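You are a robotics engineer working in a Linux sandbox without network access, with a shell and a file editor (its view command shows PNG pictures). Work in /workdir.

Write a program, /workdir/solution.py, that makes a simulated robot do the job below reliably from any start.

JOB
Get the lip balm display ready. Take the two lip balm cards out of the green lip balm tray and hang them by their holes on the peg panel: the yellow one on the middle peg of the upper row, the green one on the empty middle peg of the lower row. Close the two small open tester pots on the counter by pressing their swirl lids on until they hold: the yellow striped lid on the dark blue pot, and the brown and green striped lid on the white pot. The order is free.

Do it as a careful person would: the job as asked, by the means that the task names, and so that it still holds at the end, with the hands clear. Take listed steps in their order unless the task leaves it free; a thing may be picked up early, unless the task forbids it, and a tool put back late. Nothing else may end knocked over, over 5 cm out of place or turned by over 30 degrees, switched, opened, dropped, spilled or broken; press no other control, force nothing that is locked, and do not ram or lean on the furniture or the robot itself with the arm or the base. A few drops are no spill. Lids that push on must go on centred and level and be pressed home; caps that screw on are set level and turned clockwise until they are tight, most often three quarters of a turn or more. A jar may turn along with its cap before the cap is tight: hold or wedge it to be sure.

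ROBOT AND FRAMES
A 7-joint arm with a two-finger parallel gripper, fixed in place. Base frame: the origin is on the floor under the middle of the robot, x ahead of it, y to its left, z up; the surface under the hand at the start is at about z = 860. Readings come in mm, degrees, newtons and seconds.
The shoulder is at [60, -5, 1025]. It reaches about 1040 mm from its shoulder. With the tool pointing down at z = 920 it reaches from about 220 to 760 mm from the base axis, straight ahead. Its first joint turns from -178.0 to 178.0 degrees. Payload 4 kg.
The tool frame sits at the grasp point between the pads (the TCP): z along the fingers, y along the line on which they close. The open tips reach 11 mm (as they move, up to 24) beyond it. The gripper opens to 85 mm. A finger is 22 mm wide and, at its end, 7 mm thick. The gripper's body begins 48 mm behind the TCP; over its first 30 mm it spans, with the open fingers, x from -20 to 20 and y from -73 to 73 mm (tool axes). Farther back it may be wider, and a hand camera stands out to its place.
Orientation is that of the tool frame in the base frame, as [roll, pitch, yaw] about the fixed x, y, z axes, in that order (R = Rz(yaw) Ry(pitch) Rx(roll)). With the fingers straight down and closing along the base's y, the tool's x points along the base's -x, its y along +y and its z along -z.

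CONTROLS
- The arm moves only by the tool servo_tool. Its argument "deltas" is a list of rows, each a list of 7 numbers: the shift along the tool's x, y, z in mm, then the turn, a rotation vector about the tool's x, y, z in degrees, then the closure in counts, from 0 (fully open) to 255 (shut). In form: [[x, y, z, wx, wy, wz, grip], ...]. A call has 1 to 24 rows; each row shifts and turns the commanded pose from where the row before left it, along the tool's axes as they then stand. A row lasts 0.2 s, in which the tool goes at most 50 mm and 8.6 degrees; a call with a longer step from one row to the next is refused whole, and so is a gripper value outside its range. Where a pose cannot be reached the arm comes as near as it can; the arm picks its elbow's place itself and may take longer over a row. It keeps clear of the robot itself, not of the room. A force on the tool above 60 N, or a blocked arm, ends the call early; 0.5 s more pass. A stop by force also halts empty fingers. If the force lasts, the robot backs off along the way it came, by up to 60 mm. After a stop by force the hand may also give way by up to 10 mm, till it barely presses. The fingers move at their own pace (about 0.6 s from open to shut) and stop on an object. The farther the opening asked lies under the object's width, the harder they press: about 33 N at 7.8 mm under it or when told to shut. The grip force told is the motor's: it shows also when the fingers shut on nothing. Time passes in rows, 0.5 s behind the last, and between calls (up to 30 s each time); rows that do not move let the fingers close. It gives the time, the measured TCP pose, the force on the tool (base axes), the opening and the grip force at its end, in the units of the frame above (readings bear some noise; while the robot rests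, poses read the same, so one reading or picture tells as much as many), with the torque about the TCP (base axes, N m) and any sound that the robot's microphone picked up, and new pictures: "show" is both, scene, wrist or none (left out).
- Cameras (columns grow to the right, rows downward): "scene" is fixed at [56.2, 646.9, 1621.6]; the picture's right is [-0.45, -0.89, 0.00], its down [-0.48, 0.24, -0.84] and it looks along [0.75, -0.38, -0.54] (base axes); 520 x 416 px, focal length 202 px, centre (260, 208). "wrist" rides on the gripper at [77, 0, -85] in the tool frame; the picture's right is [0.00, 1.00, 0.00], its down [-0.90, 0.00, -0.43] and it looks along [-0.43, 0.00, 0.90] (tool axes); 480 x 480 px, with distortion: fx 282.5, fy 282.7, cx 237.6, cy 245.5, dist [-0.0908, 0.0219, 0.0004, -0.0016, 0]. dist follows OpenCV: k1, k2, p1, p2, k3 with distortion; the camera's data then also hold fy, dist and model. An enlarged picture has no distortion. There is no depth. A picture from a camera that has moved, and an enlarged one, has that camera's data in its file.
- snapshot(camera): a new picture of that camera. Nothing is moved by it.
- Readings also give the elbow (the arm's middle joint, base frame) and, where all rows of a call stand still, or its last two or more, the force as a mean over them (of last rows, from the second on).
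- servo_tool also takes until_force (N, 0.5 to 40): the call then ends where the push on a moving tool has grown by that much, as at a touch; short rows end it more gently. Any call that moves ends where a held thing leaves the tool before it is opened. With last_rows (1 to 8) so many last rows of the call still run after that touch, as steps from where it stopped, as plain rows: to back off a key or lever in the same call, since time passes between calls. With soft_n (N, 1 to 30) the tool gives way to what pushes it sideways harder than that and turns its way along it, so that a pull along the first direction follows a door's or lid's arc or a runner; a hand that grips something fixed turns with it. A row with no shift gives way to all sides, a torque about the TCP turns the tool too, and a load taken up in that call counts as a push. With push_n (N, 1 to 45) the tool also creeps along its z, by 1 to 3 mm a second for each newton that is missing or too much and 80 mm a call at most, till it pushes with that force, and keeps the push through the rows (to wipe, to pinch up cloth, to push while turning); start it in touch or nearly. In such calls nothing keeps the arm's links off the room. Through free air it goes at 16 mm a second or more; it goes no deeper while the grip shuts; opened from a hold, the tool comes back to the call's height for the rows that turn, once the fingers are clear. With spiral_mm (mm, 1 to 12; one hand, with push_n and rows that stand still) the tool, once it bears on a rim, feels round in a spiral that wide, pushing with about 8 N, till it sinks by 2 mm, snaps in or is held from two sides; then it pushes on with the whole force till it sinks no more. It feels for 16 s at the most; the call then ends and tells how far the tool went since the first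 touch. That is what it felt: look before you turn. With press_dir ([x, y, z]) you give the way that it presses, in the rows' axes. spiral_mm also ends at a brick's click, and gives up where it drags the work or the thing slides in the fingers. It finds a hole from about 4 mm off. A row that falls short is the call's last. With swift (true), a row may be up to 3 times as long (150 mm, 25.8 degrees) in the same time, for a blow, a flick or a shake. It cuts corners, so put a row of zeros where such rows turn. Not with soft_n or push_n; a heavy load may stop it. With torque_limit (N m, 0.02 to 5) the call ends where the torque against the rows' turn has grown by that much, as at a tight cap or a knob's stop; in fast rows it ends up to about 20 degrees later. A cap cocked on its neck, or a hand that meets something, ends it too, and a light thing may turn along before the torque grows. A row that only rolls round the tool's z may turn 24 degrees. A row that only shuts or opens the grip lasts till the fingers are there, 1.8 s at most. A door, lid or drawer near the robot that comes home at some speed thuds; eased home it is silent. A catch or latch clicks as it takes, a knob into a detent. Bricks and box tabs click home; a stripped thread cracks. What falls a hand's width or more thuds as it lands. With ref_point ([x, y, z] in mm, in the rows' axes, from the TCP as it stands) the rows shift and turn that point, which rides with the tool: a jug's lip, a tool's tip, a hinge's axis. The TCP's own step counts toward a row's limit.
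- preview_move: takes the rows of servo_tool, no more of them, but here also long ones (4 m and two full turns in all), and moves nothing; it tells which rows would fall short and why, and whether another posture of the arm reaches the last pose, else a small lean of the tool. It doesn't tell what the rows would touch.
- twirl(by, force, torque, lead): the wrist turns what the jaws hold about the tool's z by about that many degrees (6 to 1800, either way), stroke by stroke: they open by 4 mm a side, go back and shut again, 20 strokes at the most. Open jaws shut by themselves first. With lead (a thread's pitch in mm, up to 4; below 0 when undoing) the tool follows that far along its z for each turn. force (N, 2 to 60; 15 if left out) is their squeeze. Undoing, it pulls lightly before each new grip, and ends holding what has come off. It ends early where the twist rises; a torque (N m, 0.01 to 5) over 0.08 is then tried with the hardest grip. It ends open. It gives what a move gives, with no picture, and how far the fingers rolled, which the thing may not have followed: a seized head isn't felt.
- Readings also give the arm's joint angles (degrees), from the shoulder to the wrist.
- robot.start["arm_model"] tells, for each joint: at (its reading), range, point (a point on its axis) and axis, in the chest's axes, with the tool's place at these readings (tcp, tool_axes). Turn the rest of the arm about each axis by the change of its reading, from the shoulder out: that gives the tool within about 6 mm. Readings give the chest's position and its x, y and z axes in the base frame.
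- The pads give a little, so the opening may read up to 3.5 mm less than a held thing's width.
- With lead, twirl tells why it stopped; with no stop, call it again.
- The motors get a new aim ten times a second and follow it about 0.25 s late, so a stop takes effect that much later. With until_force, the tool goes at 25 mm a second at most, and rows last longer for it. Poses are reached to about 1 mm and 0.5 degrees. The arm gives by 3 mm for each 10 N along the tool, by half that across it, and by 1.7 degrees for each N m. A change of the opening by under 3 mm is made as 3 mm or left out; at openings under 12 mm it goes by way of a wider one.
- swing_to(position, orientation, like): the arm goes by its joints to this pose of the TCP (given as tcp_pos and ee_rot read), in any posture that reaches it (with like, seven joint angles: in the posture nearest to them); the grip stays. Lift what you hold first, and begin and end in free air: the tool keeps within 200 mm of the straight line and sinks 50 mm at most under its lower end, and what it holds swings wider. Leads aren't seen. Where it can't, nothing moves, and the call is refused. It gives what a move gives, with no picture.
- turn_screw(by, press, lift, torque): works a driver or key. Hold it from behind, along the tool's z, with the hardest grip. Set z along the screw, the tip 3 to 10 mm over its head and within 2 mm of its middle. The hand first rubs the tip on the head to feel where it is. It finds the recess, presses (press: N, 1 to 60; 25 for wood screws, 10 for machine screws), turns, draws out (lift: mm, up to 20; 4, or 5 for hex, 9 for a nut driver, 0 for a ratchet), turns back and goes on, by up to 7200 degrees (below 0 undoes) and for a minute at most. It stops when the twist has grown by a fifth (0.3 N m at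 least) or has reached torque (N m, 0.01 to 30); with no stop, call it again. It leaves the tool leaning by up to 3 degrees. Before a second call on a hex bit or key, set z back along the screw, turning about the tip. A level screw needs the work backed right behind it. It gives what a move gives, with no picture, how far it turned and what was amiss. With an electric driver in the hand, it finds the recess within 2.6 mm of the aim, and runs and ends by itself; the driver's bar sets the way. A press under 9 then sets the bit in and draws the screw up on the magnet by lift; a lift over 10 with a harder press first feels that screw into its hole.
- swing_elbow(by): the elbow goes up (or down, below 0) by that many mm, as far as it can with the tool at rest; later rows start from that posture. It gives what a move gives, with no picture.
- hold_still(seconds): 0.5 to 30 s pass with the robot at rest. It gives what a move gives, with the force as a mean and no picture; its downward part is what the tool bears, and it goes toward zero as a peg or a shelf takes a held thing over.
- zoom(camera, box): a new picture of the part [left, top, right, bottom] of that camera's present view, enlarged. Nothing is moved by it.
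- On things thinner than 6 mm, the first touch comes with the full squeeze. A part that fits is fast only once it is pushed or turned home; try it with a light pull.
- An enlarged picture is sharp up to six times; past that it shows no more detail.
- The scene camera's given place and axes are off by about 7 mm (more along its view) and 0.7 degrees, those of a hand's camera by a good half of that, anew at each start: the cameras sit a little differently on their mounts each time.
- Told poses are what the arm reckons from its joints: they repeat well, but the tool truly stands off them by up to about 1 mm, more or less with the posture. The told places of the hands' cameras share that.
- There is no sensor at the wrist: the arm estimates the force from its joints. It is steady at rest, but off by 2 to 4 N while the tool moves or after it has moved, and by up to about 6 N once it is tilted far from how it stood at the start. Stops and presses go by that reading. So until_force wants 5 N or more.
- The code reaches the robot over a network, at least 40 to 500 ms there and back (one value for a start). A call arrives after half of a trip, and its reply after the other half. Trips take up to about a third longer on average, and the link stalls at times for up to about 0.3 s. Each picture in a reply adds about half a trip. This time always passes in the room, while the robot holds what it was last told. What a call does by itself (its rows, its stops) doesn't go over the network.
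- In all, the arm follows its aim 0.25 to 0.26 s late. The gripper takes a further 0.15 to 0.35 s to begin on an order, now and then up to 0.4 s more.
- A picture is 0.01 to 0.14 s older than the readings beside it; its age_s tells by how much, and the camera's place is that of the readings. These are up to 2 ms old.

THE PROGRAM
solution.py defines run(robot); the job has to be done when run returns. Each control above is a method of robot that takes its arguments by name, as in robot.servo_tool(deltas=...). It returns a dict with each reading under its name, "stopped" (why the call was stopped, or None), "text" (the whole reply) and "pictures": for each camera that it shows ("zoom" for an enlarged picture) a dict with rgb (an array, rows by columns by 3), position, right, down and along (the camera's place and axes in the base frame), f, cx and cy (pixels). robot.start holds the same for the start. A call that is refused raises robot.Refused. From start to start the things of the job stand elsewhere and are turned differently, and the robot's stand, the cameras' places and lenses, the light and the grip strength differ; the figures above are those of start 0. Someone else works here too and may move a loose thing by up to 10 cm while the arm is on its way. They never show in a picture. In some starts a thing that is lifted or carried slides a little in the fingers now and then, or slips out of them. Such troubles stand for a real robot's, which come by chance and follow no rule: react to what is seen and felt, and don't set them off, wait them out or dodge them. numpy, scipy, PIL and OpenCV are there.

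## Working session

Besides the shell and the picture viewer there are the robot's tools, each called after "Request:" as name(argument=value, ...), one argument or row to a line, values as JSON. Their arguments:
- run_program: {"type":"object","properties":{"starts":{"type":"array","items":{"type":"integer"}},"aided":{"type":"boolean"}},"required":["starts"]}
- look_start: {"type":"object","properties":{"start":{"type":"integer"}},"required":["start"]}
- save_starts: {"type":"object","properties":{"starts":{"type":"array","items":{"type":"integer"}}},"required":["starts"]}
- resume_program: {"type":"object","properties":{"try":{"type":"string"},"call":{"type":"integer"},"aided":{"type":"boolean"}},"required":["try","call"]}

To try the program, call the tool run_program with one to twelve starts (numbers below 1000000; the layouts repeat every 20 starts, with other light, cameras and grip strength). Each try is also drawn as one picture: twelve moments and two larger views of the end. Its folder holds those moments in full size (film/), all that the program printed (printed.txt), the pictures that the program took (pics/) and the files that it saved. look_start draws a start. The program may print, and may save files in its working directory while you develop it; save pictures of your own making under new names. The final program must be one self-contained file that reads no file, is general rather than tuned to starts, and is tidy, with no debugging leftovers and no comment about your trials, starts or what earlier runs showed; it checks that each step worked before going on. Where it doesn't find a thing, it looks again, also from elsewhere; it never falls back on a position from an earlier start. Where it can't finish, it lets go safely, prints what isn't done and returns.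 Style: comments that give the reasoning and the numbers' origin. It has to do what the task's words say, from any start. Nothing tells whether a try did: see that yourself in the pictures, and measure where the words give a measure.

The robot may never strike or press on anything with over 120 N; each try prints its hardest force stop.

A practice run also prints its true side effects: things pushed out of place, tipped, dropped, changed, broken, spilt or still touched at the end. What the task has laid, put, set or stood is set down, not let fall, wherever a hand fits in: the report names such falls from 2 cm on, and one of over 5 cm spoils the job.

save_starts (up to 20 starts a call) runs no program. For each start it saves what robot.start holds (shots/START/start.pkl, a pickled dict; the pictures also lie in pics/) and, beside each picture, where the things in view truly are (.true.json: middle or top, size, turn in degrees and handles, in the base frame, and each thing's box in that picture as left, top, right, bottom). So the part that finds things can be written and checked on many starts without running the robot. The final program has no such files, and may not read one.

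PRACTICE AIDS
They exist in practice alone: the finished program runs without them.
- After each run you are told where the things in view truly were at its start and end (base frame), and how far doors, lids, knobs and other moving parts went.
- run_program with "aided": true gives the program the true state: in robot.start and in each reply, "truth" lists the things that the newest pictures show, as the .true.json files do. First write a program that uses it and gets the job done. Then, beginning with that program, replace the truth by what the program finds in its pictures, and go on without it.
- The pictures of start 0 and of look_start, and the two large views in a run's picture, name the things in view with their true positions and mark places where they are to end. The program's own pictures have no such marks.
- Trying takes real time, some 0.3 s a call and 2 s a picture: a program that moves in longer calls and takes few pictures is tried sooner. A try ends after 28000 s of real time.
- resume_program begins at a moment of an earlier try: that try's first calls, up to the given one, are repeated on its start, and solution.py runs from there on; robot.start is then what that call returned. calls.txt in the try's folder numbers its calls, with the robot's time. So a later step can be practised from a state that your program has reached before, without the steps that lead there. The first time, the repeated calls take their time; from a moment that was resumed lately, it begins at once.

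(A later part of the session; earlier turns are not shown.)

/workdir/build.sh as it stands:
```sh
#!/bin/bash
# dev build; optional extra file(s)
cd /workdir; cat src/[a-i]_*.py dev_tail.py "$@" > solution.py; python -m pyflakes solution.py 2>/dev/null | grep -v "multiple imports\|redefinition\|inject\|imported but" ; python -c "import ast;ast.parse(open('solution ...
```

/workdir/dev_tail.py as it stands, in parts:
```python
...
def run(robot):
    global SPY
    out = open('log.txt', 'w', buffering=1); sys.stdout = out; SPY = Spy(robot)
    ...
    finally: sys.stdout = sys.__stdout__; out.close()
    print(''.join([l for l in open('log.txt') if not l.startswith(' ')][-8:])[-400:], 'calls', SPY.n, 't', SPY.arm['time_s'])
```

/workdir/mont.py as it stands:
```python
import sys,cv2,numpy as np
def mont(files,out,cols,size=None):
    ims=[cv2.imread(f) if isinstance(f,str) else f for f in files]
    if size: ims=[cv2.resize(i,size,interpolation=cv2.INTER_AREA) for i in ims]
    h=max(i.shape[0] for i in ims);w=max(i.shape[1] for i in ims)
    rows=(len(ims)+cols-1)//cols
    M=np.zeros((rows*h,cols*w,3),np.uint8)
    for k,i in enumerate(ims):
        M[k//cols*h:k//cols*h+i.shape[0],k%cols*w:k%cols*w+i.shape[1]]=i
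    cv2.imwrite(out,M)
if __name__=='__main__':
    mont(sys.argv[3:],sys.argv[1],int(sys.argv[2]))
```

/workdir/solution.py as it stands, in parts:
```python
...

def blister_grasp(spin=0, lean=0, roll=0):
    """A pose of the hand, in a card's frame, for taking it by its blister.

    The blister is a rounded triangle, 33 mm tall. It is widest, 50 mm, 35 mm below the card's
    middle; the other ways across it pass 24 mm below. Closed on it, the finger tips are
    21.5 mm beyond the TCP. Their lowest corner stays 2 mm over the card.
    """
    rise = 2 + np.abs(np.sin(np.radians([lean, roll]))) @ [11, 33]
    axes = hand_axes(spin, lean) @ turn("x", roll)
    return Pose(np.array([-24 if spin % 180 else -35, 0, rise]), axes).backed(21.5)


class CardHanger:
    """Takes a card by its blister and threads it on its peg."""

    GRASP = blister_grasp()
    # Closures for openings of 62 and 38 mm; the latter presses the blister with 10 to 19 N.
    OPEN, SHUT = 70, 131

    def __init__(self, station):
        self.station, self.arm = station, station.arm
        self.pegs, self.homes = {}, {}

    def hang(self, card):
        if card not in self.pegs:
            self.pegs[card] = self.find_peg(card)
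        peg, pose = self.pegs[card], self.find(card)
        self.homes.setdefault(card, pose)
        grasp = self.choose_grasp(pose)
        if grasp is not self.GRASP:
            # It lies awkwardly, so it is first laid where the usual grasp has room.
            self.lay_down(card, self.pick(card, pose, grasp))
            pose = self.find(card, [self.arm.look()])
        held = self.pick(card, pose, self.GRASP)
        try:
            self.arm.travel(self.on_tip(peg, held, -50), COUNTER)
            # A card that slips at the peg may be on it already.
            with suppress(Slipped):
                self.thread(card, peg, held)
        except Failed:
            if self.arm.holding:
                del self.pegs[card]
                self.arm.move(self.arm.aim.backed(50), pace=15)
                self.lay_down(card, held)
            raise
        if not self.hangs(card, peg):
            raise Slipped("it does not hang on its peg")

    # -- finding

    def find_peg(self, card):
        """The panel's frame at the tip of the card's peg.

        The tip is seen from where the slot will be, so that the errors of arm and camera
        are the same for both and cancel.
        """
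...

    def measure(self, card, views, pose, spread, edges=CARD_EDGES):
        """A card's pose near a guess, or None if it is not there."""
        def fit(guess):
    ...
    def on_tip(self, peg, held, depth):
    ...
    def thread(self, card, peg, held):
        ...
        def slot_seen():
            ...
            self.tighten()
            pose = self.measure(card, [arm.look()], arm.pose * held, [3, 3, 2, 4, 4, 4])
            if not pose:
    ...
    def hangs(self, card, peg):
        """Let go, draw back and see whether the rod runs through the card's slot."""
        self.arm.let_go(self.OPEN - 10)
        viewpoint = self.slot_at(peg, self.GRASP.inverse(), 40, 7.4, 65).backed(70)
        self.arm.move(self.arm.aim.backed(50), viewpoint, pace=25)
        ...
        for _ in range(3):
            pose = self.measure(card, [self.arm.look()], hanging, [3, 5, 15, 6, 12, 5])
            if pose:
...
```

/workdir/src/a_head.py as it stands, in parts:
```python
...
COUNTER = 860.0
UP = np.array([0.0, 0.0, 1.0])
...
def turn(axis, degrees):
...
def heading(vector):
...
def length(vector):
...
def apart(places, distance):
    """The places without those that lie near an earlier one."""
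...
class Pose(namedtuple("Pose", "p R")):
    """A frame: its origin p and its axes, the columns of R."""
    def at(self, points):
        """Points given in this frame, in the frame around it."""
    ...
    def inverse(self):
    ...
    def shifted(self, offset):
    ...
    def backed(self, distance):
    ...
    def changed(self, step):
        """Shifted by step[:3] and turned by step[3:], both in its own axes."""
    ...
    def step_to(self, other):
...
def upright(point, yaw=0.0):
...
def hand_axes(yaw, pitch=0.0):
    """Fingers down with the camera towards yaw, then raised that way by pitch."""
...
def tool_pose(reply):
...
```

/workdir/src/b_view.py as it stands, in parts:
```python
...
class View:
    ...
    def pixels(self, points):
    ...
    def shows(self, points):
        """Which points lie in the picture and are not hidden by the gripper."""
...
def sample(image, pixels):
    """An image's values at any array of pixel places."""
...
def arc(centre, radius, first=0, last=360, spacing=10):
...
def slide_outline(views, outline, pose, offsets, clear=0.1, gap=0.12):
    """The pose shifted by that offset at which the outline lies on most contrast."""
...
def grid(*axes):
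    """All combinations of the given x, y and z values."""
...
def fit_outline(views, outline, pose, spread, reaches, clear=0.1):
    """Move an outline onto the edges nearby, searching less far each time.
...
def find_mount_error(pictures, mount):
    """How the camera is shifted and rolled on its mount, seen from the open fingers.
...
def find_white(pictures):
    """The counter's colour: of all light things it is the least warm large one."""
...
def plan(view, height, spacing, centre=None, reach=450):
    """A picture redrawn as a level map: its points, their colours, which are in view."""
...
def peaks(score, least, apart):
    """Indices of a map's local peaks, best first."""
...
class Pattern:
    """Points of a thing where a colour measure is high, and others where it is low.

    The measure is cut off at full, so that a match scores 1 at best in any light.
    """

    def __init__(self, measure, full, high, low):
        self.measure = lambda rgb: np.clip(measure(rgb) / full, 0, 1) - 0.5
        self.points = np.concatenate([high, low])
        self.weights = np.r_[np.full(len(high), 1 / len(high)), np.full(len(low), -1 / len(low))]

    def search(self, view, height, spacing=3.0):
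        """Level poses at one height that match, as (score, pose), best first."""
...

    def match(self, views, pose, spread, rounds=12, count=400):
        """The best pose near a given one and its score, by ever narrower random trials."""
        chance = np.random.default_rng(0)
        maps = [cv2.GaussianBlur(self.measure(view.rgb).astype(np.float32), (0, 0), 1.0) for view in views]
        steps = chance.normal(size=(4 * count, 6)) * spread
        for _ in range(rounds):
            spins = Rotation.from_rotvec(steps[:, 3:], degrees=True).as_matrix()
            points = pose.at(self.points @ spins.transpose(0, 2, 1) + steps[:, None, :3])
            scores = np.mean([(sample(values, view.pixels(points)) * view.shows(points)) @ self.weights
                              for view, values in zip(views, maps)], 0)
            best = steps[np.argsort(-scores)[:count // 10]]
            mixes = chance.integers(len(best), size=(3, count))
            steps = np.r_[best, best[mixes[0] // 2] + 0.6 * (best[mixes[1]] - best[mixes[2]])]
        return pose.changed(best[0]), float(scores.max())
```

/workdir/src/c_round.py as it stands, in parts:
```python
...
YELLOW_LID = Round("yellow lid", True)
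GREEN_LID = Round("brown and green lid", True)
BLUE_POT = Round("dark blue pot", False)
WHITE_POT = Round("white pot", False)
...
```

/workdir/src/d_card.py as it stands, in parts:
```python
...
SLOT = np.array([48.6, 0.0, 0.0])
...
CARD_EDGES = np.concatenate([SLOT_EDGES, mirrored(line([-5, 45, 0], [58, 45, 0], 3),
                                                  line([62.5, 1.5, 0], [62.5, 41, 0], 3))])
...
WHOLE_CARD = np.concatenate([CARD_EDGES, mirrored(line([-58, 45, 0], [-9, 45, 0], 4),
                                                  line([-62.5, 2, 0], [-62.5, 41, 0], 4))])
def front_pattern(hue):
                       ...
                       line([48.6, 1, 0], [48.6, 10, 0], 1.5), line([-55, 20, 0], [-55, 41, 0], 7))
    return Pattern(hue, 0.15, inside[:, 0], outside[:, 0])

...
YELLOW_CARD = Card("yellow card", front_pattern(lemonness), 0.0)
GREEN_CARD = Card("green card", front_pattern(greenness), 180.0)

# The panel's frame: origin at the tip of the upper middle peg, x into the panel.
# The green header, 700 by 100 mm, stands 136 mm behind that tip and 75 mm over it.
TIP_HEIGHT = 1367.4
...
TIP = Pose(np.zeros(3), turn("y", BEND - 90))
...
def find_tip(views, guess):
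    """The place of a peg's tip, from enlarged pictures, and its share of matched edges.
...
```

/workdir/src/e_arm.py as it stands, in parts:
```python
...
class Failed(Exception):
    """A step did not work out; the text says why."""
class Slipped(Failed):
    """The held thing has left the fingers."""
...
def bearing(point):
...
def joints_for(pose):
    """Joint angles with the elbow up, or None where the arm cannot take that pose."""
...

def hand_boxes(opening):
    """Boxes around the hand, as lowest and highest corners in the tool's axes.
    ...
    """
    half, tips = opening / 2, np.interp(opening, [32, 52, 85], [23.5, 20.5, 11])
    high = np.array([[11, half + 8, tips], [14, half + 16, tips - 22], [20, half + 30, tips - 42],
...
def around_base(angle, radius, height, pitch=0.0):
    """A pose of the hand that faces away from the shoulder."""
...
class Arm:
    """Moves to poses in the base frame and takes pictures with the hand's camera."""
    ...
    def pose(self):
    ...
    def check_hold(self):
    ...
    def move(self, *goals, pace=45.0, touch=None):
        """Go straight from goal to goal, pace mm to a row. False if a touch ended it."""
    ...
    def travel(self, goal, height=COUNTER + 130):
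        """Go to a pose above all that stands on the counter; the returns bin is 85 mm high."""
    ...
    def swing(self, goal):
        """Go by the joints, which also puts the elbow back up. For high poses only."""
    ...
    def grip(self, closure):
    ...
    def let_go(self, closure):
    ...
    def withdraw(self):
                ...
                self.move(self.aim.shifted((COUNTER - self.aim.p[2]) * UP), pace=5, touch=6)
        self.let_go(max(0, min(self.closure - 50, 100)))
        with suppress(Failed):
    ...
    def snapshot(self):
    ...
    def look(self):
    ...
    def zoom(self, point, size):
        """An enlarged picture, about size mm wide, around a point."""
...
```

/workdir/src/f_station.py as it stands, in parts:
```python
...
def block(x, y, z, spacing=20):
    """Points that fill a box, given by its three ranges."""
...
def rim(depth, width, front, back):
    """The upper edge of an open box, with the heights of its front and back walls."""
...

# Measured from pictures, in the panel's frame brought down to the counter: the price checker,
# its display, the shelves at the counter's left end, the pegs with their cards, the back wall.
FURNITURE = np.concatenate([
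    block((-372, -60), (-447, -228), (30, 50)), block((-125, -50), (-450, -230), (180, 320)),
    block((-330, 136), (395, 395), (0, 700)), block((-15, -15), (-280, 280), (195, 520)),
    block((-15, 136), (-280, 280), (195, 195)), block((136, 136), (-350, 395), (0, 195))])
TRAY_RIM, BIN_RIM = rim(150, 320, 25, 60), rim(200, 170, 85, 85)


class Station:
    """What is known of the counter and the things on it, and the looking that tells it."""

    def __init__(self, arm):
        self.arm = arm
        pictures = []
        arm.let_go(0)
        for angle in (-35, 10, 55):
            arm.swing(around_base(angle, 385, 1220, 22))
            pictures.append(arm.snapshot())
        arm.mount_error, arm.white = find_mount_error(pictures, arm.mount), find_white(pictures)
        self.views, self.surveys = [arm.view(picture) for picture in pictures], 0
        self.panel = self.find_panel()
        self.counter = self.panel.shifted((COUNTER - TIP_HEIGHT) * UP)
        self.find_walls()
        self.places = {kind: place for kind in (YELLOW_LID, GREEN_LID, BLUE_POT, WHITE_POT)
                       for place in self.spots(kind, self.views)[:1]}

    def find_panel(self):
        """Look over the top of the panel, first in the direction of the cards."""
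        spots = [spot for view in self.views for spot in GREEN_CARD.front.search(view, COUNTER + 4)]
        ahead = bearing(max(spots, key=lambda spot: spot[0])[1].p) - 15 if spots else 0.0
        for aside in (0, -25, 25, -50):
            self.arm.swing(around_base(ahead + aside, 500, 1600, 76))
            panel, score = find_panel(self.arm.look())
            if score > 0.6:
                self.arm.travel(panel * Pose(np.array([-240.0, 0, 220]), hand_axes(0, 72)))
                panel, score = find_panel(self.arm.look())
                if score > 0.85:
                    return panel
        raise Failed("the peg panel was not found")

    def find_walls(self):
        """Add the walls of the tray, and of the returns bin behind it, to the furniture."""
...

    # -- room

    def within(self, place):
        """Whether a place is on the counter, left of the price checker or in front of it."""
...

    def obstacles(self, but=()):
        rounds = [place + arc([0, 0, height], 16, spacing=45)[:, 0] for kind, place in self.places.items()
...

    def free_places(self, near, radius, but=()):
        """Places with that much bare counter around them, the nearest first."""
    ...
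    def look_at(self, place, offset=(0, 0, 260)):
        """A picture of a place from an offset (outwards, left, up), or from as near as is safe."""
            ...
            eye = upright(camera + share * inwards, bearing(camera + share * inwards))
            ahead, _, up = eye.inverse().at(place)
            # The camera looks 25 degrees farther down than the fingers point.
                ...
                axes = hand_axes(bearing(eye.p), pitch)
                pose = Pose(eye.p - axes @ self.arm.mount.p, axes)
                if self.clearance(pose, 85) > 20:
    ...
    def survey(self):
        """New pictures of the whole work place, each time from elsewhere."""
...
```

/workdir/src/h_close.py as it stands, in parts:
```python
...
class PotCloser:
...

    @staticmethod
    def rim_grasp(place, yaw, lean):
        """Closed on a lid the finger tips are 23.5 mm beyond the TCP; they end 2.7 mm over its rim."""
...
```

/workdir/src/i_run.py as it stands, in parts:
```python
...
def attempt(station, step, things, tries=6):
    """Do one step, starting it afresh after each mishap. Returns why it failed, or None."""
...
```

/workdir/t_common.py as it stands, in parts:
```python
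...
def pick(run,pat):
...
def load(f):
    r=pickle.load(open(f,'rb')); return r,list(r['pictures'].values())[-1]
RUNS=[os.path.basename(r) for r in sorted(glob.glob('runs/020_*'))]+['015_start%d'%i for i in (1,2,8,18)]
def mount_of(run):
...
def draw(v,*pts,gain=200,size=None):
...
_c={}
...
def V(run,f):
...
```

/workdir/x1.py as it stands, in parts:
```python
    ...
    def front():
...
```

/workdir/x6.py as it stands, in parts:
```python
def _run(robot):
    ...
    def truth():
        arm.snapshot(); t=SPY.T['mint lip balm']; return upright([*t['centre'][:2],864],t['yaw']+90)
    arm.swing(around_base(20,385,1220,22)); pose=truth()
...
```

```bash
cd /workdir && grep "^X" $(ls -d runs/*_start100 | tail -1)/log.txt
```

```text
X 0 -45 [(122, 44.0, 0.0), (131, 43.1, 3.3), (140, 42.5, 12.6)] [0. 0.] 0
X 0 -41 [(113, 47.1, 0.0), (122, 45.0, 0.7), (131, 44.0, 9.6)] [0. 0.] 0
X 0 -37 [(113, 47.1, 0.1), (122, 45.9, 3.3), (131, 45.6, 12.5)] [0. 0.] 0
X 0 -33 [(113, 47.7, 0.0), (122, 46.8, 4.5), (131, 45.9, 12.8)] [0. 0.] 0
X 0 -29 [(113, 47.1, 0.2), (122, 46.8, 6.2), (131, 46.5, 13.5)] [0. 0.] 0
X 0 -25 [(113, 47.1, 0.2), (122, 46.5, 6.7), (131, 45.9, 13.3)] [0. 0.] 0
X 0 -21 [(113, 47.1, 0.8), (122, 46.5, 6.2), (131, 45.9, 13.8)] [0. 0.] 0
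X 0 -17 [(113, 47.1, 0.1), (122, 46.5, 6.0), (131, 45.9, 13.3)] [0. 0.] 0
X 0 -13 [(104, 49.9, 0.1), (113, 47.1, 0.6), (122, 46.5, 9.9)] [0. 0.] 0
X 0 -9 [(122, 44.3, 0.0), (131, 42.8, 4.5), (140, 41.5, 9.1)] [-1.  0.] 0
X 0 -5 [(122, 45.0, 0.1), (131, 41.5, 0.0), (140, 31.9, 7.6)] [-7.   0.1] 0
X 90 -20 [(68, 67.9, 12.6)] [4.  1.9] -1
X 60 -24 [(149, 40.9, 0.1), (158, 35.6, 1.3), (167, 34.1, 0.1)] [11. 25.] 1
X 30 -26 [(104, 50.8, 0.0), (113, 47.7, 0.2), (122, 44.3, 21.2)] [ 1.1 -2. ] 0
X 45 -24 [(113, 47.7, 0.0), (122, 46.8, 6.8), (131, 46.5, 14.0)] [ 1.1 -2. ] 0
```

```bash
cd /workdir && python - <<'EOF'
s=open('src/b_view.py').read()
old=s[s.index("    def match(self, views, pose, spread"):]
new='''    def match(self, views, pose, spread, rounds=12, count=400):
        """The best pose near a given one and its score, by ever narrower random trials."""
        chance = np.random.default_rng(0)
        maps = [cv2.GaussianBlur(self.measure(view.rgb).astype(np.float32), (0, 0), 1.0) for view in views]
        steps = chance.normal(size=(4 * count, 6)) * spread
        for _ in range(rounds):
            spins = Rotation.from_rotvec(steps[:, 3:], degrees=True).as_matrix()
            points = pose.at(self.points @ spins.transpose(0, 2, 1) + steps[:, None, :3])
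            scores = np.mean([(sample(values, view.pixels(points)) * view.shows(points)) @ self.weights
                              for view, values in zip(views, maps)], 0)
            best = steps[np.argsort(-scores)[:count // 10]]
            mixes = chance.integers(len(best), size=(3, count))
            steps = np.r_[best, best[mixes[0] // 2] + 0.6 * (best[mixes[1]] - best[mixes[2]])]
        return pose.changed(best[0]), float(scores.max())
'''
assert old==new
EOF
cat > t16.py <<'EOF'
exec(open('t_common.py').read())
import time
run='029_start3'; fs=pick(run,'look_at')
def mount_of(run):
    r,c=load(pick(run,'look_at')[0]); return tool_pose(r['arm']).inverse()*Pose(np.array(c['position']),np.column_stack([c['right'],c['down'],c['along']]))
def cal(run):
    if run not in _c:
        m=mount_of(run); pics=[load(f)[1] for f in pick(run,'__init__')[:3]]
        _c[run]=(m,find_mount_error(pics,m),find_white(pics))
    return _c[run]
vs=[V(run,f)[1] for f in fs[1:9]]
print([t for t in load(fs[1])[0]['truth'] if t['name']=='lemon lip balm'])
card=YELLOW_CARD
ims=[]
for v in vs[:4]:
    pts,rgb,shown=plan(v,COUNTER+40,4.0)
    m=cv2.GaussianBlur(((card.front.measure(rgb)+.5)*shown).astype(np.float32),(0,0),5)
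    print([(round(float(m[i]),2),pts[i][:2].round().tolist()) for i in peaks(m,.15,15)])
    ims.append((np.dstack([card.front.measure(v.rgb)+.5]*3)*255).astype(np.uint8))
for views in (vs[:2],vs[:2]+[vs[6]],[vs[6],vs[7]]):
    t=time.time()
    res=[card.front.match(views,upright([825,170,900],y),[20,20,20,35,35,20],rounds=15) for y in range(0,360,60)]
    for p,s in sorted(res,key=lambda r:-r[1])[:3]:
        f,sup=fit_outline(views,WHOLE_CARD,p,[3,3,5,6,6,3],(4,2,1))
        print(round(s,2),p.p,p.R[:,0],p.R[:,2],round(sup,2),f.p)
    print(time.time()-t)
    p=max(res,key=lambda r:r[1])[0]
    ims.append(draw(views[-1],p.at(WHOLE_CARD)))
mont(ims,'v/a.png',4,(400,400))
EOF
python t16.py
```

```text
[{'name': 'lemon lip balm', 'centre': [829.0, 178.0, 906.0], 'size': [90.0, 125.0, 33.0], 'yaw': -85.0, 'tilt': 57, 'foot_top_z': [859.0, 953.0]}, {'name': 'lemon lip balm', 'centre': [914.0, 380.0, 1127.0], 'size': [90.0, 125.0, 33.0], 'yaw': -90.0, 'tilt': 101, 'foot_top_z': [1063.0, 1192.0]}, {'name': 'lemon lip balm', 'centre': [960.0, 160.0, 1307.0], 'size': [90.0, 125.0, 33.0], 'yaw': -90.0, 'tilt': 101, 'foot_top_z': [1243.0, 1372.0]}, {'name': 'lemon lip balm', 'centre': [960.0, 380.0, 1127.0], 'size': [90.0, 125.0, 33.0], 'yaw': -90.0, 'tilt': 101, 'foot_top_z': [1063.0, 1192.0]}, {'name': 'lemon lip balm', 'centre': [914.0, 380.0, 1307.0], 'size': [90.0, 125.0, 33.0], 'yaw': -90.0, 'tilt': 101, 'foot_top_z': [1243.0, 1372.0]}]
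[(0.8, [812.0, 58.0]), (0.79, [844.0, 162.0]), (0.21, [1044.0, 2.0]), (0.19, [1004.0, 146.0]), (0.16, [916.0, 318.0]), (0.16, [732.0, 230.0]), (0.16, [844.0, -54.0])]
[(0.71, [840.0, 189.0]), (0.18, [688.0, 677.0]), (0.17, [996.0, 369.0])]
[(0.26, [354.0, 375.0]), (0.21, [550.0, 275.0])]
[(0.28, [505.0, -191.0]), (0.22, [557.0, 189.0]), (0.17, [365.0, 5.0])]
0.49 [830.36 162.83 896.23] [1.   0.09 0.  ] [-0.07  0.83  0.55] 0.83 [830.13 163.13 899.11]
0.38 [846.07 174.66 890.51] [-0.98 -0.14 -0.14] [-0.09 -0.34  0.94] 0.4 [844.35 174.48 889.5 ]
0.35 [843.86 178.45 905.35] [-0.94 -0.16 -0.29] [-0.25 -0.22  0.94] 0.31 [844.23 179.13 907.25]
1.220517635345459
0.57 [830.54 162.91 896.15] [1.   0.09 0.  ] [-0.07  0.83  0.55] 0.77 [830.18 163.3  898.71]
0.38 [842.07 179.99 912.72] [-0.97 -0.14 -0.19] [-0.17 -0.14  0.98] 0.24 [842.39 179.73 914.26]
0.34 [850.69 165.69 892.15] [-0.05  0.52 -0.85] [-0.04  0.85  0.52] 0.36 [848.69 166.43 899.93]
1.7198872566223145
0.72 [831.19 163.07 895.12] [ 1.    0.09 -0.01] [-0.07  0.83  0.55] 0.77 [830.29 163.55 895.27]
0.6 [832.46 159.98 882.18] [0.97 0.15 0.2 ] [ 0.24 -0.81 -0.54] 0.78 [830.37 163.29 894.81]
0.46 [842.62 173.93 904.45] [-1.   -0.06  0.05] [-0.01  0.69  0.73] 0.39 [843.72 172.87 900.75]
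1.2583198547363281
```

View /workdir/v/a.png

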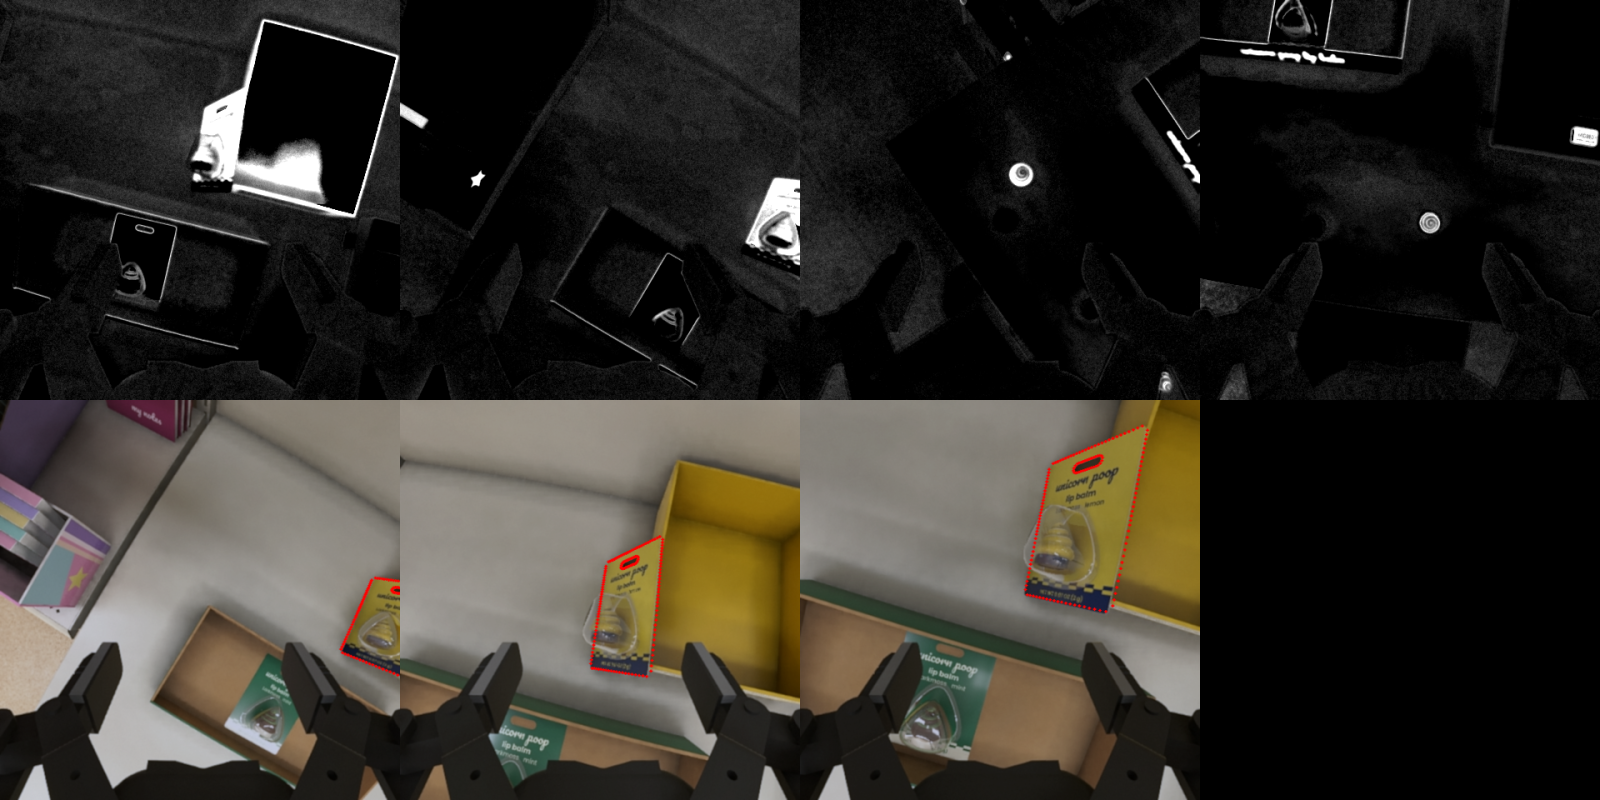

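```bash
cd /workdir && python - <<'EOF'
s=open('src/b_view.py').read()
old=s[s.index("    def search(self, view, height"):s.index("    def match(self, views, pose, spread")]
new='''    def patches(self, view, height, size):
        """Places at one height where the measure is high over about size mm, with their scores."""
        points, rgb, shown = plan(view, height, size / 10)
        score = cv2.GaussianBlur(((self.measure(rgb) + 0.5) * shown).astype(np.float32), (0, 0), 5)
        return [(float(score[index]), points[index]) for index in peaks(score, 0.3, 15)]

'''
s=s.replace(old,new)
s=s.replace('''            scores = np.mean([(sample(values, view.pixels(points)) * view.shows(points)) @ self.weights
                              for view, values in zip(views, maps)], 0)
''','''            faces = spins @ self.facing @ pose.R.T
            scores = np.mean([(sample(values, view.pixels(points)) * view.shows(points)) @ self.weights
                              * (faces @ (view.camera.p - pose.p) >= 0) for view, values in zip(views, maps)], 0)
''')
s=s.replace('''    The measure is cut off at full, so that a match scores 1 at best in any light.
    """

    def __init__(self, measure, full, high, low):
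''','''    The measure is cut off at full, so that a match scores 1 at best in any light.
    A flat thing's pattern shows only on the side that it is facing.
    """

    def __init__(self, measure, full, high, low, facing=(0, 0, 0)):
        self.facing = np.array(facing)
''')
open('src/b_view.py','w').write(s)
s=open('src/d_card.py').read()
s=s.replace("return Pattern(hue, 0.15, inside[:, 0], outside[:, 0])","return Pattern(hue, 0.15, inside[:, 0], outside[:, 0], UP)")
s=s.replace('''# The panel's frame: origin''','''
def fit_card(views, pose, edges=WHOLE_CARD):
    return fit_outline(views, edges, pose, [3, 3, 5, 6, 6, 3], (4, 2, 1))


def search_card(card, views, place):
    """The card's pose near a place, however it lies or leans, and how well it matches (to 1)."""
    views = [view for view in views if view.shows(place)]
    if not views:
        return None, 0.0
    found = []
    for yaw in range(0, 360, 60):
        pose, score = card.front.match(views, upright(place, yaw), [20, 20, 20, 30, 30, 20], 16, 300)
        pose, support = fit_card(views, pose)
        found.append((pose, (score + support) / 2))
    return max(found, key=lambda fit: fit[1])


# The panel's frame: origin''')
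open('src/d_card.py','w').write(s)
EOF
cat >> t_common.py <<'EOF'
_mount_old=mount_of
def mount_of(run):
    if run<'029': return _mount_old(run)
    r,c=load(pick(run,'__init__')[0]); return tool_pose(r['arm']).inverse()*Pose(np.array(c['position']),np.column_stack([c['right'],c['down'],c['along']]))
def cal(run):
    if run not in _c:
        m=mount_of(run); pics=[load(f)[1] for f in pick(run,'survey|_run|__init__')[:3]]
        _c[run]=(m,find_mount_error(pics,m),find_white(pics))
    return _c[run]
EOF
cat > t17.py <<'EOF'
exec(open('t_common.py').read())
import time
from multiprocessing import Pool
def one(run):
    rv=[V(run,f) for f in pick(run,'survey')[:3]]; T={t['name']:t for r,v in rv for t in r['truth'] if not(t['name'].endswith('lip balm') and t['centre'][2]>1000)}
    pg=T['upper middle peg']; st=Station.__new__(Station); views=[v for r,v in rv]
    st.counter=upright([*pg['top'][:2],COUNTER],pg['yaw']+90)*upright([-68,0,0])
    out=[]
    for card,n in ((YELLOW_CARD,'lemon lip balm'),(GREEN_CARD,'mint lip balm')):
        pose=upright([*T[n]['centre'][:2],864],T[n]['yaw']+90)
        sp=sorted([s for v in views for s in card.front.patches(v,COUNTER+25,40) if st.within(s[1])],key=lambda s:-s[0])
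        for p in apart([s[1] for s in sp],60)[:3]:
            f,s=search_card(card,views,p); d=pose.step_to(f) if f else np.zeros(6)
            out.append('%.2f(%d,%d)'%(s,length(d[:3]),length(d[3:])))
        out.append('|')
    return run[:3],run[9:],*out
cv2.setNumThreads(1)
t=time.time()
for r in Pool(os.cpu_count()).map(one,sorted(map(os.path.basename,glob.glob('runs/027_*')+glob.glob('runs/020_*')))): print(*r)
print(time.time()-t,os.cpu_count())
EOF
OMP_NUM_THREADS=1 python t17.py
```

```text
020 20 0.48(359,90) 0.79(4,0) 0.42(373,178) | 0.80(3,0) |
020 24 0.70(11,179) 0.40(368,177) 0.56(273,63) | 0.79(3,2) 0.24(166,124) 0.41(28,134) |
020 25 0.82(3,0) 0.45(343,99) 0.32(212,140) | 0.91(2,1) 0.26(148,89) 0.27(95,140) |
020 27 0.74(3,2) 0.45(371,178) 0.55(336,168) | 0.87(2,3) 0.17(183,42) 0.35(103,66) |
020 29 0.34(315,173) 0.92(1,0) 0.41(304,176) | 0.96(1,0) |
020 3 0.67(3,4) 0.56(350,56) 0.53(271,58) | 0.78(3,2) 0.37(80,64) 0.41(120,178) |
020 30 0.31(395,8) 0.79(4,1) 0.44(305,178) | 0.83(4,1) |
020 31 0.85(3,0) 0.46(345,97) 0.42(370,179) | 0.90(2,1) 0.47(38,179) |
020 32 0.49(354,178) 0.91(4,0) 0.36(299,179) | 0.96(4,0) |
020 6 0.49(350,89) 0.89(5,1) 0.42(369,172) | 0.95(4,0) 0.26(213,77) 0.24(134,102) |
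027 100 0.91(1,0) 0.43(351,179) 0.48(305,178) | 0.96(1,0) |
027 101 0.37(348,89) 0.90(3,1) 0.45(305,178) | 0.93(3,0) |
027 102 0.87(3,2) 0.58(274,60) 0.56(331,62) | 0.93(2,2) 0.37(87,104) |
027 103 0.86(3,1) 0.54(470,78) 0.28(327,93) | 0.93(3,0) 0.93(3,0) 0.30(225,159) |
027 104 0.73(1,2) 0.54(280,178) 0.39(370,175) | 0.84(2,3) 0.25(139,46) |
027 105 0.80(4,0) 0.47(374,175) 0.54(263,122) | 0.87(4,1) 0.18(125,89) |
027 106 0.49(346,92) 0.80(3,1) 0.38(366,171) | 0.85(2,1) 0.20(217,66) |
027 107 0.75(3,3) 0.40(377,174) 0.59(275,62) | 0.84(3,1) 0.19(154,173) 0.30(402,175) |
53.621344804763794 2
```

```bash
cd /workdir && python - <<'EOF'
s=open('src/f_station.py').read()
old=s[s.index("# Measured from pictures"):s.index("    # -- room")]
new='''# Measured from pictures, in the panel's frame brought down to the counter: the price checker,
# its display, the shelves at the counter's left end, the back wall, the pegs, the cards on them.
FURNITURE = np.concatenate([
    block((-372, -60), (-447, -228), (30, 50)), block((-125, -50), (-450, -230), (180, 320)),
    block((-330, 136), (395, 395), (0, 700)), block((136, 136), (-350, 395), (0, 680)),
    grid(np.arange(0, 136, 15), [-220, 0, 220], [320, 500]),
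    block((45, 125), (175, 265), (200, 515)), block((45, 125), (-265, -175), (200, 515)),
    block((5, 125), (-45, 45), (380, 515))])
RIMS = {"tray": rim(150, 320, 25, 60), "bin": rim(200, 170, 85, 85)}


class Station:
    """What is known of the counter and the things on it, and the looking that tells it."""

    def __init__(self, arm):
        self.arm = arm
        pictures = []
        arm.let_go(0)
        for angle in (-35, 10, 55):
            arm.swing(around_base(angle, 385, 1220, 22))
            pictures.append(arm.snapshot())
        arm.mount_error, arm.white = find_mount_error(pictures, arm.mount), find_white(pictures)
        self.views, self.surveys = [arm.view(picture) for picture in pictures], 0
        self.panel, overview = self.find_panel()
        self.counter = self.panel.shifted((COUNTER - TIP_HEIGHT) * UP)
        self.boxes = self.find_boxes(self.views + [overview])
        self.places = {kind: place for kind in (YELLOW_LID, GREEN_LID, BLUE_POT, WHITE_POT)
                       for place in self.spots(kind, self.views)[:1]}

    def find_panel(self):
        """Look over the top of the panel, first in the direction of the green card and tray."""
        spots = [spot for view in self.views for spot in GREEN_CARD.front.patches(view, COUNTER, 40)]
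        ahead = bearing(max(spots, key=lambda spot: spot[0])[1]) - 15 if spots else 0.0
        for aside in (0, -25, 25, -50):
            self.arm.swing(around_base(ahead + aside, 500, 1600, 76))
            panel, score = find_panel(self.arm.look())
            if score > 0.6:
                self.arm.travel(panel * Pose(np.array([-240.0, 0, 220]), hand_axes(0, 72)))
                view = self.arm.look()
                panel, score = find_panel(view)
                if score > 0.85:
                    return panel, view
        raise Failed("the peg panel was not found")

    def find_boxes(self, views):
        """The poses of the tray and of the returns bin behind it, from their rims."""
        boxes, front = {}, -550.0
        for name, sideways in (("tray", (-30, 220)), ("bin", (-170, 50))):
            half = RIMS[name][:, 0, 0].max()
            offsets = block((front + half, 136 - half), sideways, (0, 0), 6) @ self.counter.R.T
            pose = slide_outline(views, RIMS[name][::3], self.counter, offsets, 0.4, 4.0)
            boxes[name], support = fit_outline(views, RIMS[name], pose, [5, 5, 0, 0, 0, 3], (8, 4), 0.1)
            print(" walls", boxes[name].p, heading(boxes[name].R[:, 0]), support)
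            front = min(self.counter.inverse().at(pose.p)[0] + half, -70.0)
        return boxes

'''
s=s.replace(old,new)
old=s[s.index("    def obstacles(self"):s.index("    def free_places")]
new='''    def walls(self):
        return np.concatenate([pose.at(RIMS[name][:, 0] * [1, 1, share])
                               for name, pose in self.boxes.items() for share in (1, 0.7, 0.4)])

    def obstacles(self, but=()):
        rounds = [place + arc([0, 0, height], 16, spacing=45)[:, 0] for kind, place in self.places.items()
                  if kind not in but for height in ((13, 37) if kind.is_lid else (13,))]
        return np.concatenate([self.counter.at(FURNITURE), self.walls(), *rounds])

    def clearance(self, pose, opening, but=()):
        """How much room the hand has at a pose: under 0 where it collides or cannot get."""
        if joints_for(pose) is None:
            return -np.inf
        low, high = hand_boxes(opening)
        points = pose.inverse().at(self.obstacles(but))
        points = points[np.abs(points[:, :2]).max(1) < 150, None]
        lowest = np.minimum(low * pose.R[2], high * pose.R[2]).sum(1) + pose.p[2] - COUNTER
        return np.maximum(low - points, points - high).max(-1).min(initial=lowest[1:].min())

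'''
s=s.replace(old,new)
old=s[s.index("            ahead, _, up = eye.inverse()"):s.index("                pose = Pose(eye.p - axes")]
new='''            ahead, left, up = eye.inverse().at(place)
            roll, slant = np.degrees(np.arctan2([left, ahead], [-up, np.hypot(left, up)]))
            # The camera looks 25 degrees farther down than the fingers point.
            for pitch in slant + np.array([28, 13, 0, 40]):
                axes = eye.R @ turn("x", roll) @ hand_axes(0, pitch)
'''
s=s.replace(old,new)
s=s.replace('''        self.find_walls()
''','''        for name, pose in self.boxes.items():
            pose, support = fit_outline(self.views, RIMS[name], pose, [10, 10, 0, 0, 0, 3], (14, 8, 4), 0.1)
            print(" walls", pose.p, heading(pose.R[:, 0]), support)
            if support > 0.45:
                self.boxes[name] = pose
''')
open('src/f_station.py','w').write(s)

s=open('src/g_hang.py').read()
old=s[s.index("def blister_grasp"):s.index("class CardHanger")]
new='''def blister_grasp(spin=0, lean=0, roll=0):
    """A pose of the hand, in a card's frame, for taking it by its blister, and its width there.

    The blister is a drop, 33 mm tall and 68 mm long. Its round part, 47 mm wide, lies 24 mm
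    below the card's middle. Closed on it, the finger tips are about 21.5 mm beyond the TCP.
    Their lowest corner stays 2 mm over the card.
    """
    middle, width = (-16, 68) if abs(spin) == 90 else (-24, 47)
    rise = 2 + np.abs(np.sin(np.radians([lean, roll]))) @ [11, width / 2 + 10]
    axes = hand_axes(spin, lean) @ turn("x", roll)
    return Grasp(Pose(np.array([middle, 0, rise]), axes).backed(finger_tips(width)), width)


'''
s=s.replace(old,new).replace("def blister_grasp",'Grasp = namedtuple("Grasp", "pose width")\n\n\ndef blister_grasp')
old=s[s.index("    GRASP = blister_grasp()"):s.index("    @staticmethod\n    def slot_at")]
new='''    GRASP = blister_grasp()
    # The fingers come down this much wider than the blister.
    PLAY = 14

    def __init__(self, station):
        self.station, self.arm = station, station.arm
        self.pegs, self.homes = {}, {}

    def hang(self, card):
        if card not in self.pegs:
            self.pegs[card] = self.find_peg(card)
        peg, pose = self.pegs[card], self.find(card, self.station.views)
        self.homes.setdefault(card, pose)
        grasp = self.choose_grasp(pose)
        if grasp is not self.GRASP:
            # It lies awkwardly, so it is first laid where the usual grasp has room.
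            pose = self.lay_down(card, self.pick(card, pose, grasp), grasp)
            pose = self.find(card, [self.station.look_at(pose.p)])
        held = self.pick(card, pose, self.GRASP)
        try:
            self.arm.travel(self.on_tip(peg, held, -50), COUNTER)
            # A card that slips at the peg may be on it already.
            with suppress(Slipped):
                self.thread(card, peg, held)
        except Failed:
            if self.arm.holding:
                del self.pegs[card]
                self.arm.move(self.arm.aim.backed(50), pace=15)
                self.lay_down(card, held, self.GRASP)
            raise
        if not self.hangs(card, peg):
            raise Slipped("it does not hang on its peg")

    # -- finding

    def find_peg(self, card):
        """The panel's frame at the tip of the card's peg.

        The tip is seen from where the slot will be, so that the errors of arm and camera
        are the same for both and cancel.
        """
        for sides in ((-35, 0, 35), (45, 15, -25)):
            guess, views = self.station.panel.shifted(-card.drop * UP), []
            for side in sides:
                pose = guess * TIP * upright([0, side, 10]) * upright(-SLOT) * self.GRASP.pose
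                self.arm.move(pose) if views else self.arm.travel(pose)
                views.append(self.arm.zoom(guess.p, 60))
            tip, support = find_tip(views, guess)
            print(" peg", tip, support)
            if support > 0.5:
                return Pose(tip, guess.R)
            self.arm.move(self.arm.aim.backed(120))
            self.station.panel = self.station.find_panel()[0]
        raise Failed("its peg was not found")

    def measure(self, card, pose, spread):
        """The pose of a card before the fingers, near a guess, or None if it is not there."""
        views = [self.arm.look()]
        fitted, support = fit_card(views, pose, CARD_EDGES)
        if support < 0.9:
            matched = card.front.match(views, pose, spread)[0]
            fitted, support = max((fitted, support), fit_card(views, matched, CARD_EDGES), key=lambda fit: fit[1])
        print(" card", fitted.p, fitted.R[:, 0], fitted.R[:, 2], round(support, 2))
        return fitted if support > 0.6 else None

    def spots(self, card, views):
        """Poses that the card may have on the counter, with their quality, the best first."""
        patches = [patch for view in views for patch in card.front.patches(view, COUNTER + 25, 40)]
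        places = [place for _, place in sorted(patches, key=lambda patch: -patch[0]) if self.station.within(place)]
        found = []
        for place in apart(places, 60)[:5]:
            pose, quality = search_card(card, views, place)
            if pose and COUNTER - 15 < pose.p[2] < COUNTER + 120:
                print(" spot", pose.p, pose.R[:, 0], pose.R[:, 2], round(quality, 2))
                found.append((pose, quality))
                if quality > 0.75:
                    break
        return sorted(found, key=lambda fit: -fit[1])

    def find(self, card, views):
        """Look closely at the likeliest places, and survey anew if it is at none of them."""
        for again in range(3):
            for rough, _ in self.spots(card, self.station.survey() if again else views)[:2]:
                facing = turn("z", -bearing(rough.p)) @ (rough.R[:, 2] + UP)
                seen = []
                # A second picture, from nearer the base, settles what the first leaves in doubt.
                for offset, needed in (([0, 0, 0], 0.85), ([-90, 50, -20], 0.62)):
                    seen.append(self.station.look_at(rough.p, 260 * facing / length(facing) + offset))
                    for pose, quality in self.spots(card, seen)[:1]:
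                        if quality > needed:
                            return pose
        raise Failed("it was not found")

    # -- handling

    def room(self, pose, grasp):
        """The hand's clearance at a card and lifted from it."""
        return min(self.station.clearance((pose * grasp.pose).shifted(up * UP), grasp.width + self.PLAY)
                   for up in (0, 50, 110))

    def choose_grasp(self, pose):
        """The usual grasp if it has room, else the one with most room and least slant."""
        print(" room", self.room(pose, self.GRASP))
        if self.room(pose, self.GRASP) > 2:
            return self.GRASP
        options = []
        spins = (0, 25, -25, 45, -45, 90, -90, 135, -135, 155, -155, 180)
        for angles in product(spins, (0, 20, -20, 45, -45), (0, 15, -15)):
            room = self.room(pose, blister_grasp(*angles))
            # The drop's pointed end gives the worst hold.
            effort = 6 * abs(np.sin(np.radians(angles[0]))) + np.abs(angles) @ [0.01, 0.04, 0.2]
            options.append((min(room, 12) - effort, room, angles))
        _, room, angles = max(options)
        print(" grasp", angles, room)
        if room < -4:
            raise Failed("it lies where the hand has no room")
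        return blister_grasp(*angles) if any(angles) else self.GRASP

    def pick(self, card, pose, grasp):
        """Take the card and lift it clear; returns its pose in the tool's frame."""
        arm, walls = self.arm, self.station.walls()
        arm.let_go(closure_for(grasp.width + self.PLAY))
        arm.travel((pose * grasp.pose).backed(55))
        for distance in (4, 0):
            # Someone may move the card meanwhile; the usual grasp keeps it in view on the way down.
            if grasp is self.GRASP:
                pose = self.measure(card, pose, [2, 2, 2, 2, 2, 2])
            if not pose or not arm.move((pose * grasp.pose).backed(distance), pace=15, touch=8) and distance:
                raise Failed("it was not where it had been seen")
        arm.grip(closure_for(grasp.width - (5 if grasp is self.GRASP else 0)))
        self.tighten()
        held = arm.pose.inverse() * pose
        # Up over the nearest walls, then out from under the pegs.
        top = walls[np.linalg.norm(walls - pose.p, axis=1) < 130, 2].max(initial=COUNTER + 40)
        lifted = arm.aim.shifted((top + 20 - pose.at(WHOLE_CARD[:, 0])[:, 2].min()) * UP)
        under = max(0.0, self.station.panel.inverse().at(pose.p)[0] + 130)
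        arm.move(lifted, lifted.shifted(-under * self.station.panel.R[:, 0]))
        self.tighten()
        return held

    def tighten(self):
        """Hold firmly, but under the 24 N at which the blister cracks.

        The least step of the fingers is 3 mm, and the force grows with how far the opening
        asked lies under the blister's width.
        """
        arm = self.arm
        while arm.closure < 160:
            force, squeeze = arm.reply["gripper_force"], arm.reply["grip_width"] - opening_for(arm.closure)
            if force > 7 and force * (1 + 3.2 / max(squeeze, 2.0)) > 20:
                break
            arm.grip(arm.closure + 9)
        arm.holding = True
        arm.check_hold()

    def lay_down(self, card, held, grasp):
        """Lay a held card where it came from, or on a free part of the counter; returns where."""
        arm, home = self.arm, self.homes[card]
        spots = [upright(place + UP, bearing(place) + aside)
                 for place in self.station.free_places(home.p, 85)[:8] for aside in (0, 60, -60, 120, -120)]
        for spot in [home] + spots:
            if min(self.room(spot, grasp), self.room(spot, self.GRASP)) > 2:
                arm.travel((spot * held.inverse()).shifted(20 * UP), COUNTER + 160)
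                arm.move(arm.aim.shifted(-26 * UP), pace=4, touch=5)
                arm.let_go(closure_for(grasp.width + self.PLAY))
                arm.move(arm.aim.backed(50))
                return spot
        raise Failed("there was no room to lay it down")

'''
s=s.replace(old,new)
s=s.replace("self.measure(card, [arm.look()], arm.pose * held,","self.measure(card, arm.pose * held,")
s=s.replace("self.measure(card, [self.arm.look()], hanging,","self.measure(card, hanging,")
s=s.replace("self.arm.let_go(self.OPEN - 10)","self.arm.let_go(closure_for(self.GRASP.width + self.PLAY))").replace("self.GRASP.inverse()","self.GRASP.pose.inverse()")
open('src/g_hang.py','w').write(s)

s=open('src/f_station.py').read()
s=s.replace('''                self.boxes[name] = pose
''','''                self.boxes[name] = pose
        return self.views
''')
open('src/f_station.py','w').write(s)

s=open('src/e_arm.py').read()
s=s.replace('''def hand_boxes(opening):''','''# Measured on the gripper: its opening by closure, and how far the tips then reach beyond the TCP.
CLOSURES, OPENINGS = [0, 50, 70, 100, 131, 170, 255], [85, 68.5, 62, 52, 41.5, 28.5, 0]


def opening_for(closure):
    return np.interp(closure, CLOSURES, OPENINGS)


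def closure_for(opening):
    return int(np.interp(opening, OPENINGS[::-1], CLOSURES[::-1]))


def finger_tips(opening):
    return np.interp(opening, [32, 47, 68, 85], [23.5, 21.5, 17, 11])


def hand_boxes(opening):''')
s=s.replace("half, tips = opening / 2, np.interp(opening, [32, 52, 85], [23.5, 20.5, 11])","half, tips = opening / 2, finger_tips(opening)")
open('src/e_arm.py','w').write(s)
EOF
grep -h "^X" runs/030_start100/log.txt | head -0; grep -hE " g0\.[0-2] " runs/030_start100/log.txt | sed -E 's/.* w([0-9.]+) .*/\1/' | sort -n | uniq -c | awk '{printf "%s:%s ",$2,$1}'
```

```text
34.1:1 40.9:1 41.5:1 44.0:1 44.3:1 45.0:1 47.1:6 47.7:5 49.9:7 50.5:4 50.8:3 53.6:2 56.4:1 56.7:1 59.5:1 62.3:1 62.9:1 67.9:10 68.5:11 68.8:6 69.1:6 74.7:2 75.3:16 75.6:10 78.4:5 78.7:5 85.2:2 
```

```bash
cd /workdir && python - <<'EOF'
s=open('src/e_arm.py').read()
old=s[s.index("# Measured on the gripper: its opening"):s.index("def hand_boxes")]
new='''def opening_for(closure):
    return 85 - closure / 3


def closure_for(opening):
    return int(np.clip(3 * (85 - opening), 0, 255))


def finger_tips(opening):
    """How far the tips reach beyond the TCP; measured by touching the counter."""
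    return np.interp(opening, [32, 47, 68, 85], [23.5, 21.5, 17, 11])


'''
s=s.replace(old,new)
s=s.replace("self.let_go(max(0, min(self.closure - 50, 100)))","self.let_go(min(self.closure, closure_for(max(self.reply[\"grip_width\"] + 10, 52))))")
open('src/e_arm.py','w').write(s)
s=open('src/g_hang.py').read()
s=s.replace("if force > 7 and force * (1 + 3.2 / max(squeeze, 2.0)) > 20:","if squeeze > 1 and force > 7 and force * (1 + 3.2 / squeeze) > 20:")
s=s.replace("grasp.width - (5 if grasp","grasp.width - (4 if grasp")
open('src/g_hang.py','w').write(s)
EOF
cat > x7.py <<'EOF'
# drop loop for cards
DROPS=4
def _run(robot):
    arm=Arm(robot); station=Station(arm); hanger=CardHanger(station)
    rng=np.random.default_rng(int(abs(robot.start['pictures']['wrist']['rgb'].sum()))%100000); left=[0]; name=['']
    move=Arm.move; plan_=[None]
    def hook(n,k):
        st=[f.name for f in traceback.extract_stack()]
        if n=='servo_tool' and left[0]>0 and arm.holding and 'travel' in st and st[st.index('travel')-1]=='hang':
            rows=k['deltas']; i=len(rows) if rng.random()<.45 else int(rng.integers(1,len(rows))); left[0]-=1
            rows=rows[:i]+[[*r[:6],80] for r in rows[i:i+2]]
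            rows=rows[:22]+[[0,0,0,0,0,0,80]]*(2 if i>=len(rows) else 0)
            print('DROP at row',i,'of',len(k['deltas'])); plan_[0]=True
            return dict(k,deltas=rows)
    robot.hook=hook
    sv=Station.survey
    def survey(self):
        SPY.T.pop(name[0],None); r=sv(self); t=SPY.T.get(name[0])
        print('LIES',t and (self.counter.inverse().at(t['centre']).round(),'yaw',round(t['yaw']+90-heading(self.counter.R[:,0])),'tilt',t['tilt']), 'bin',self.counter.inverse().at(self.boxes['bin'].p)[:2].round()); return r
    Station.survey=survey
    for card,nm in ((YELLOW_CARD,'lemon lip balm'),(GREEN_CARD,'mint lip balm')):
        left[0]=DROPS; name[0]=nm
        for _ in range(DROPS+1):
            n=left[0]; f=attempt(station,hanger.hang,(card,),tries=3)
            if not f or n==left[0]: break
            station.survey()
        print('RESULT',card.name,f,'drops',DROPS-left[0])
EOF
sed -i "s/\[-8:\])\[-400:\]/[-4:])[-200:]/" dev_tail.py; ./build.sh x7.py
```

```text
(no output)
```

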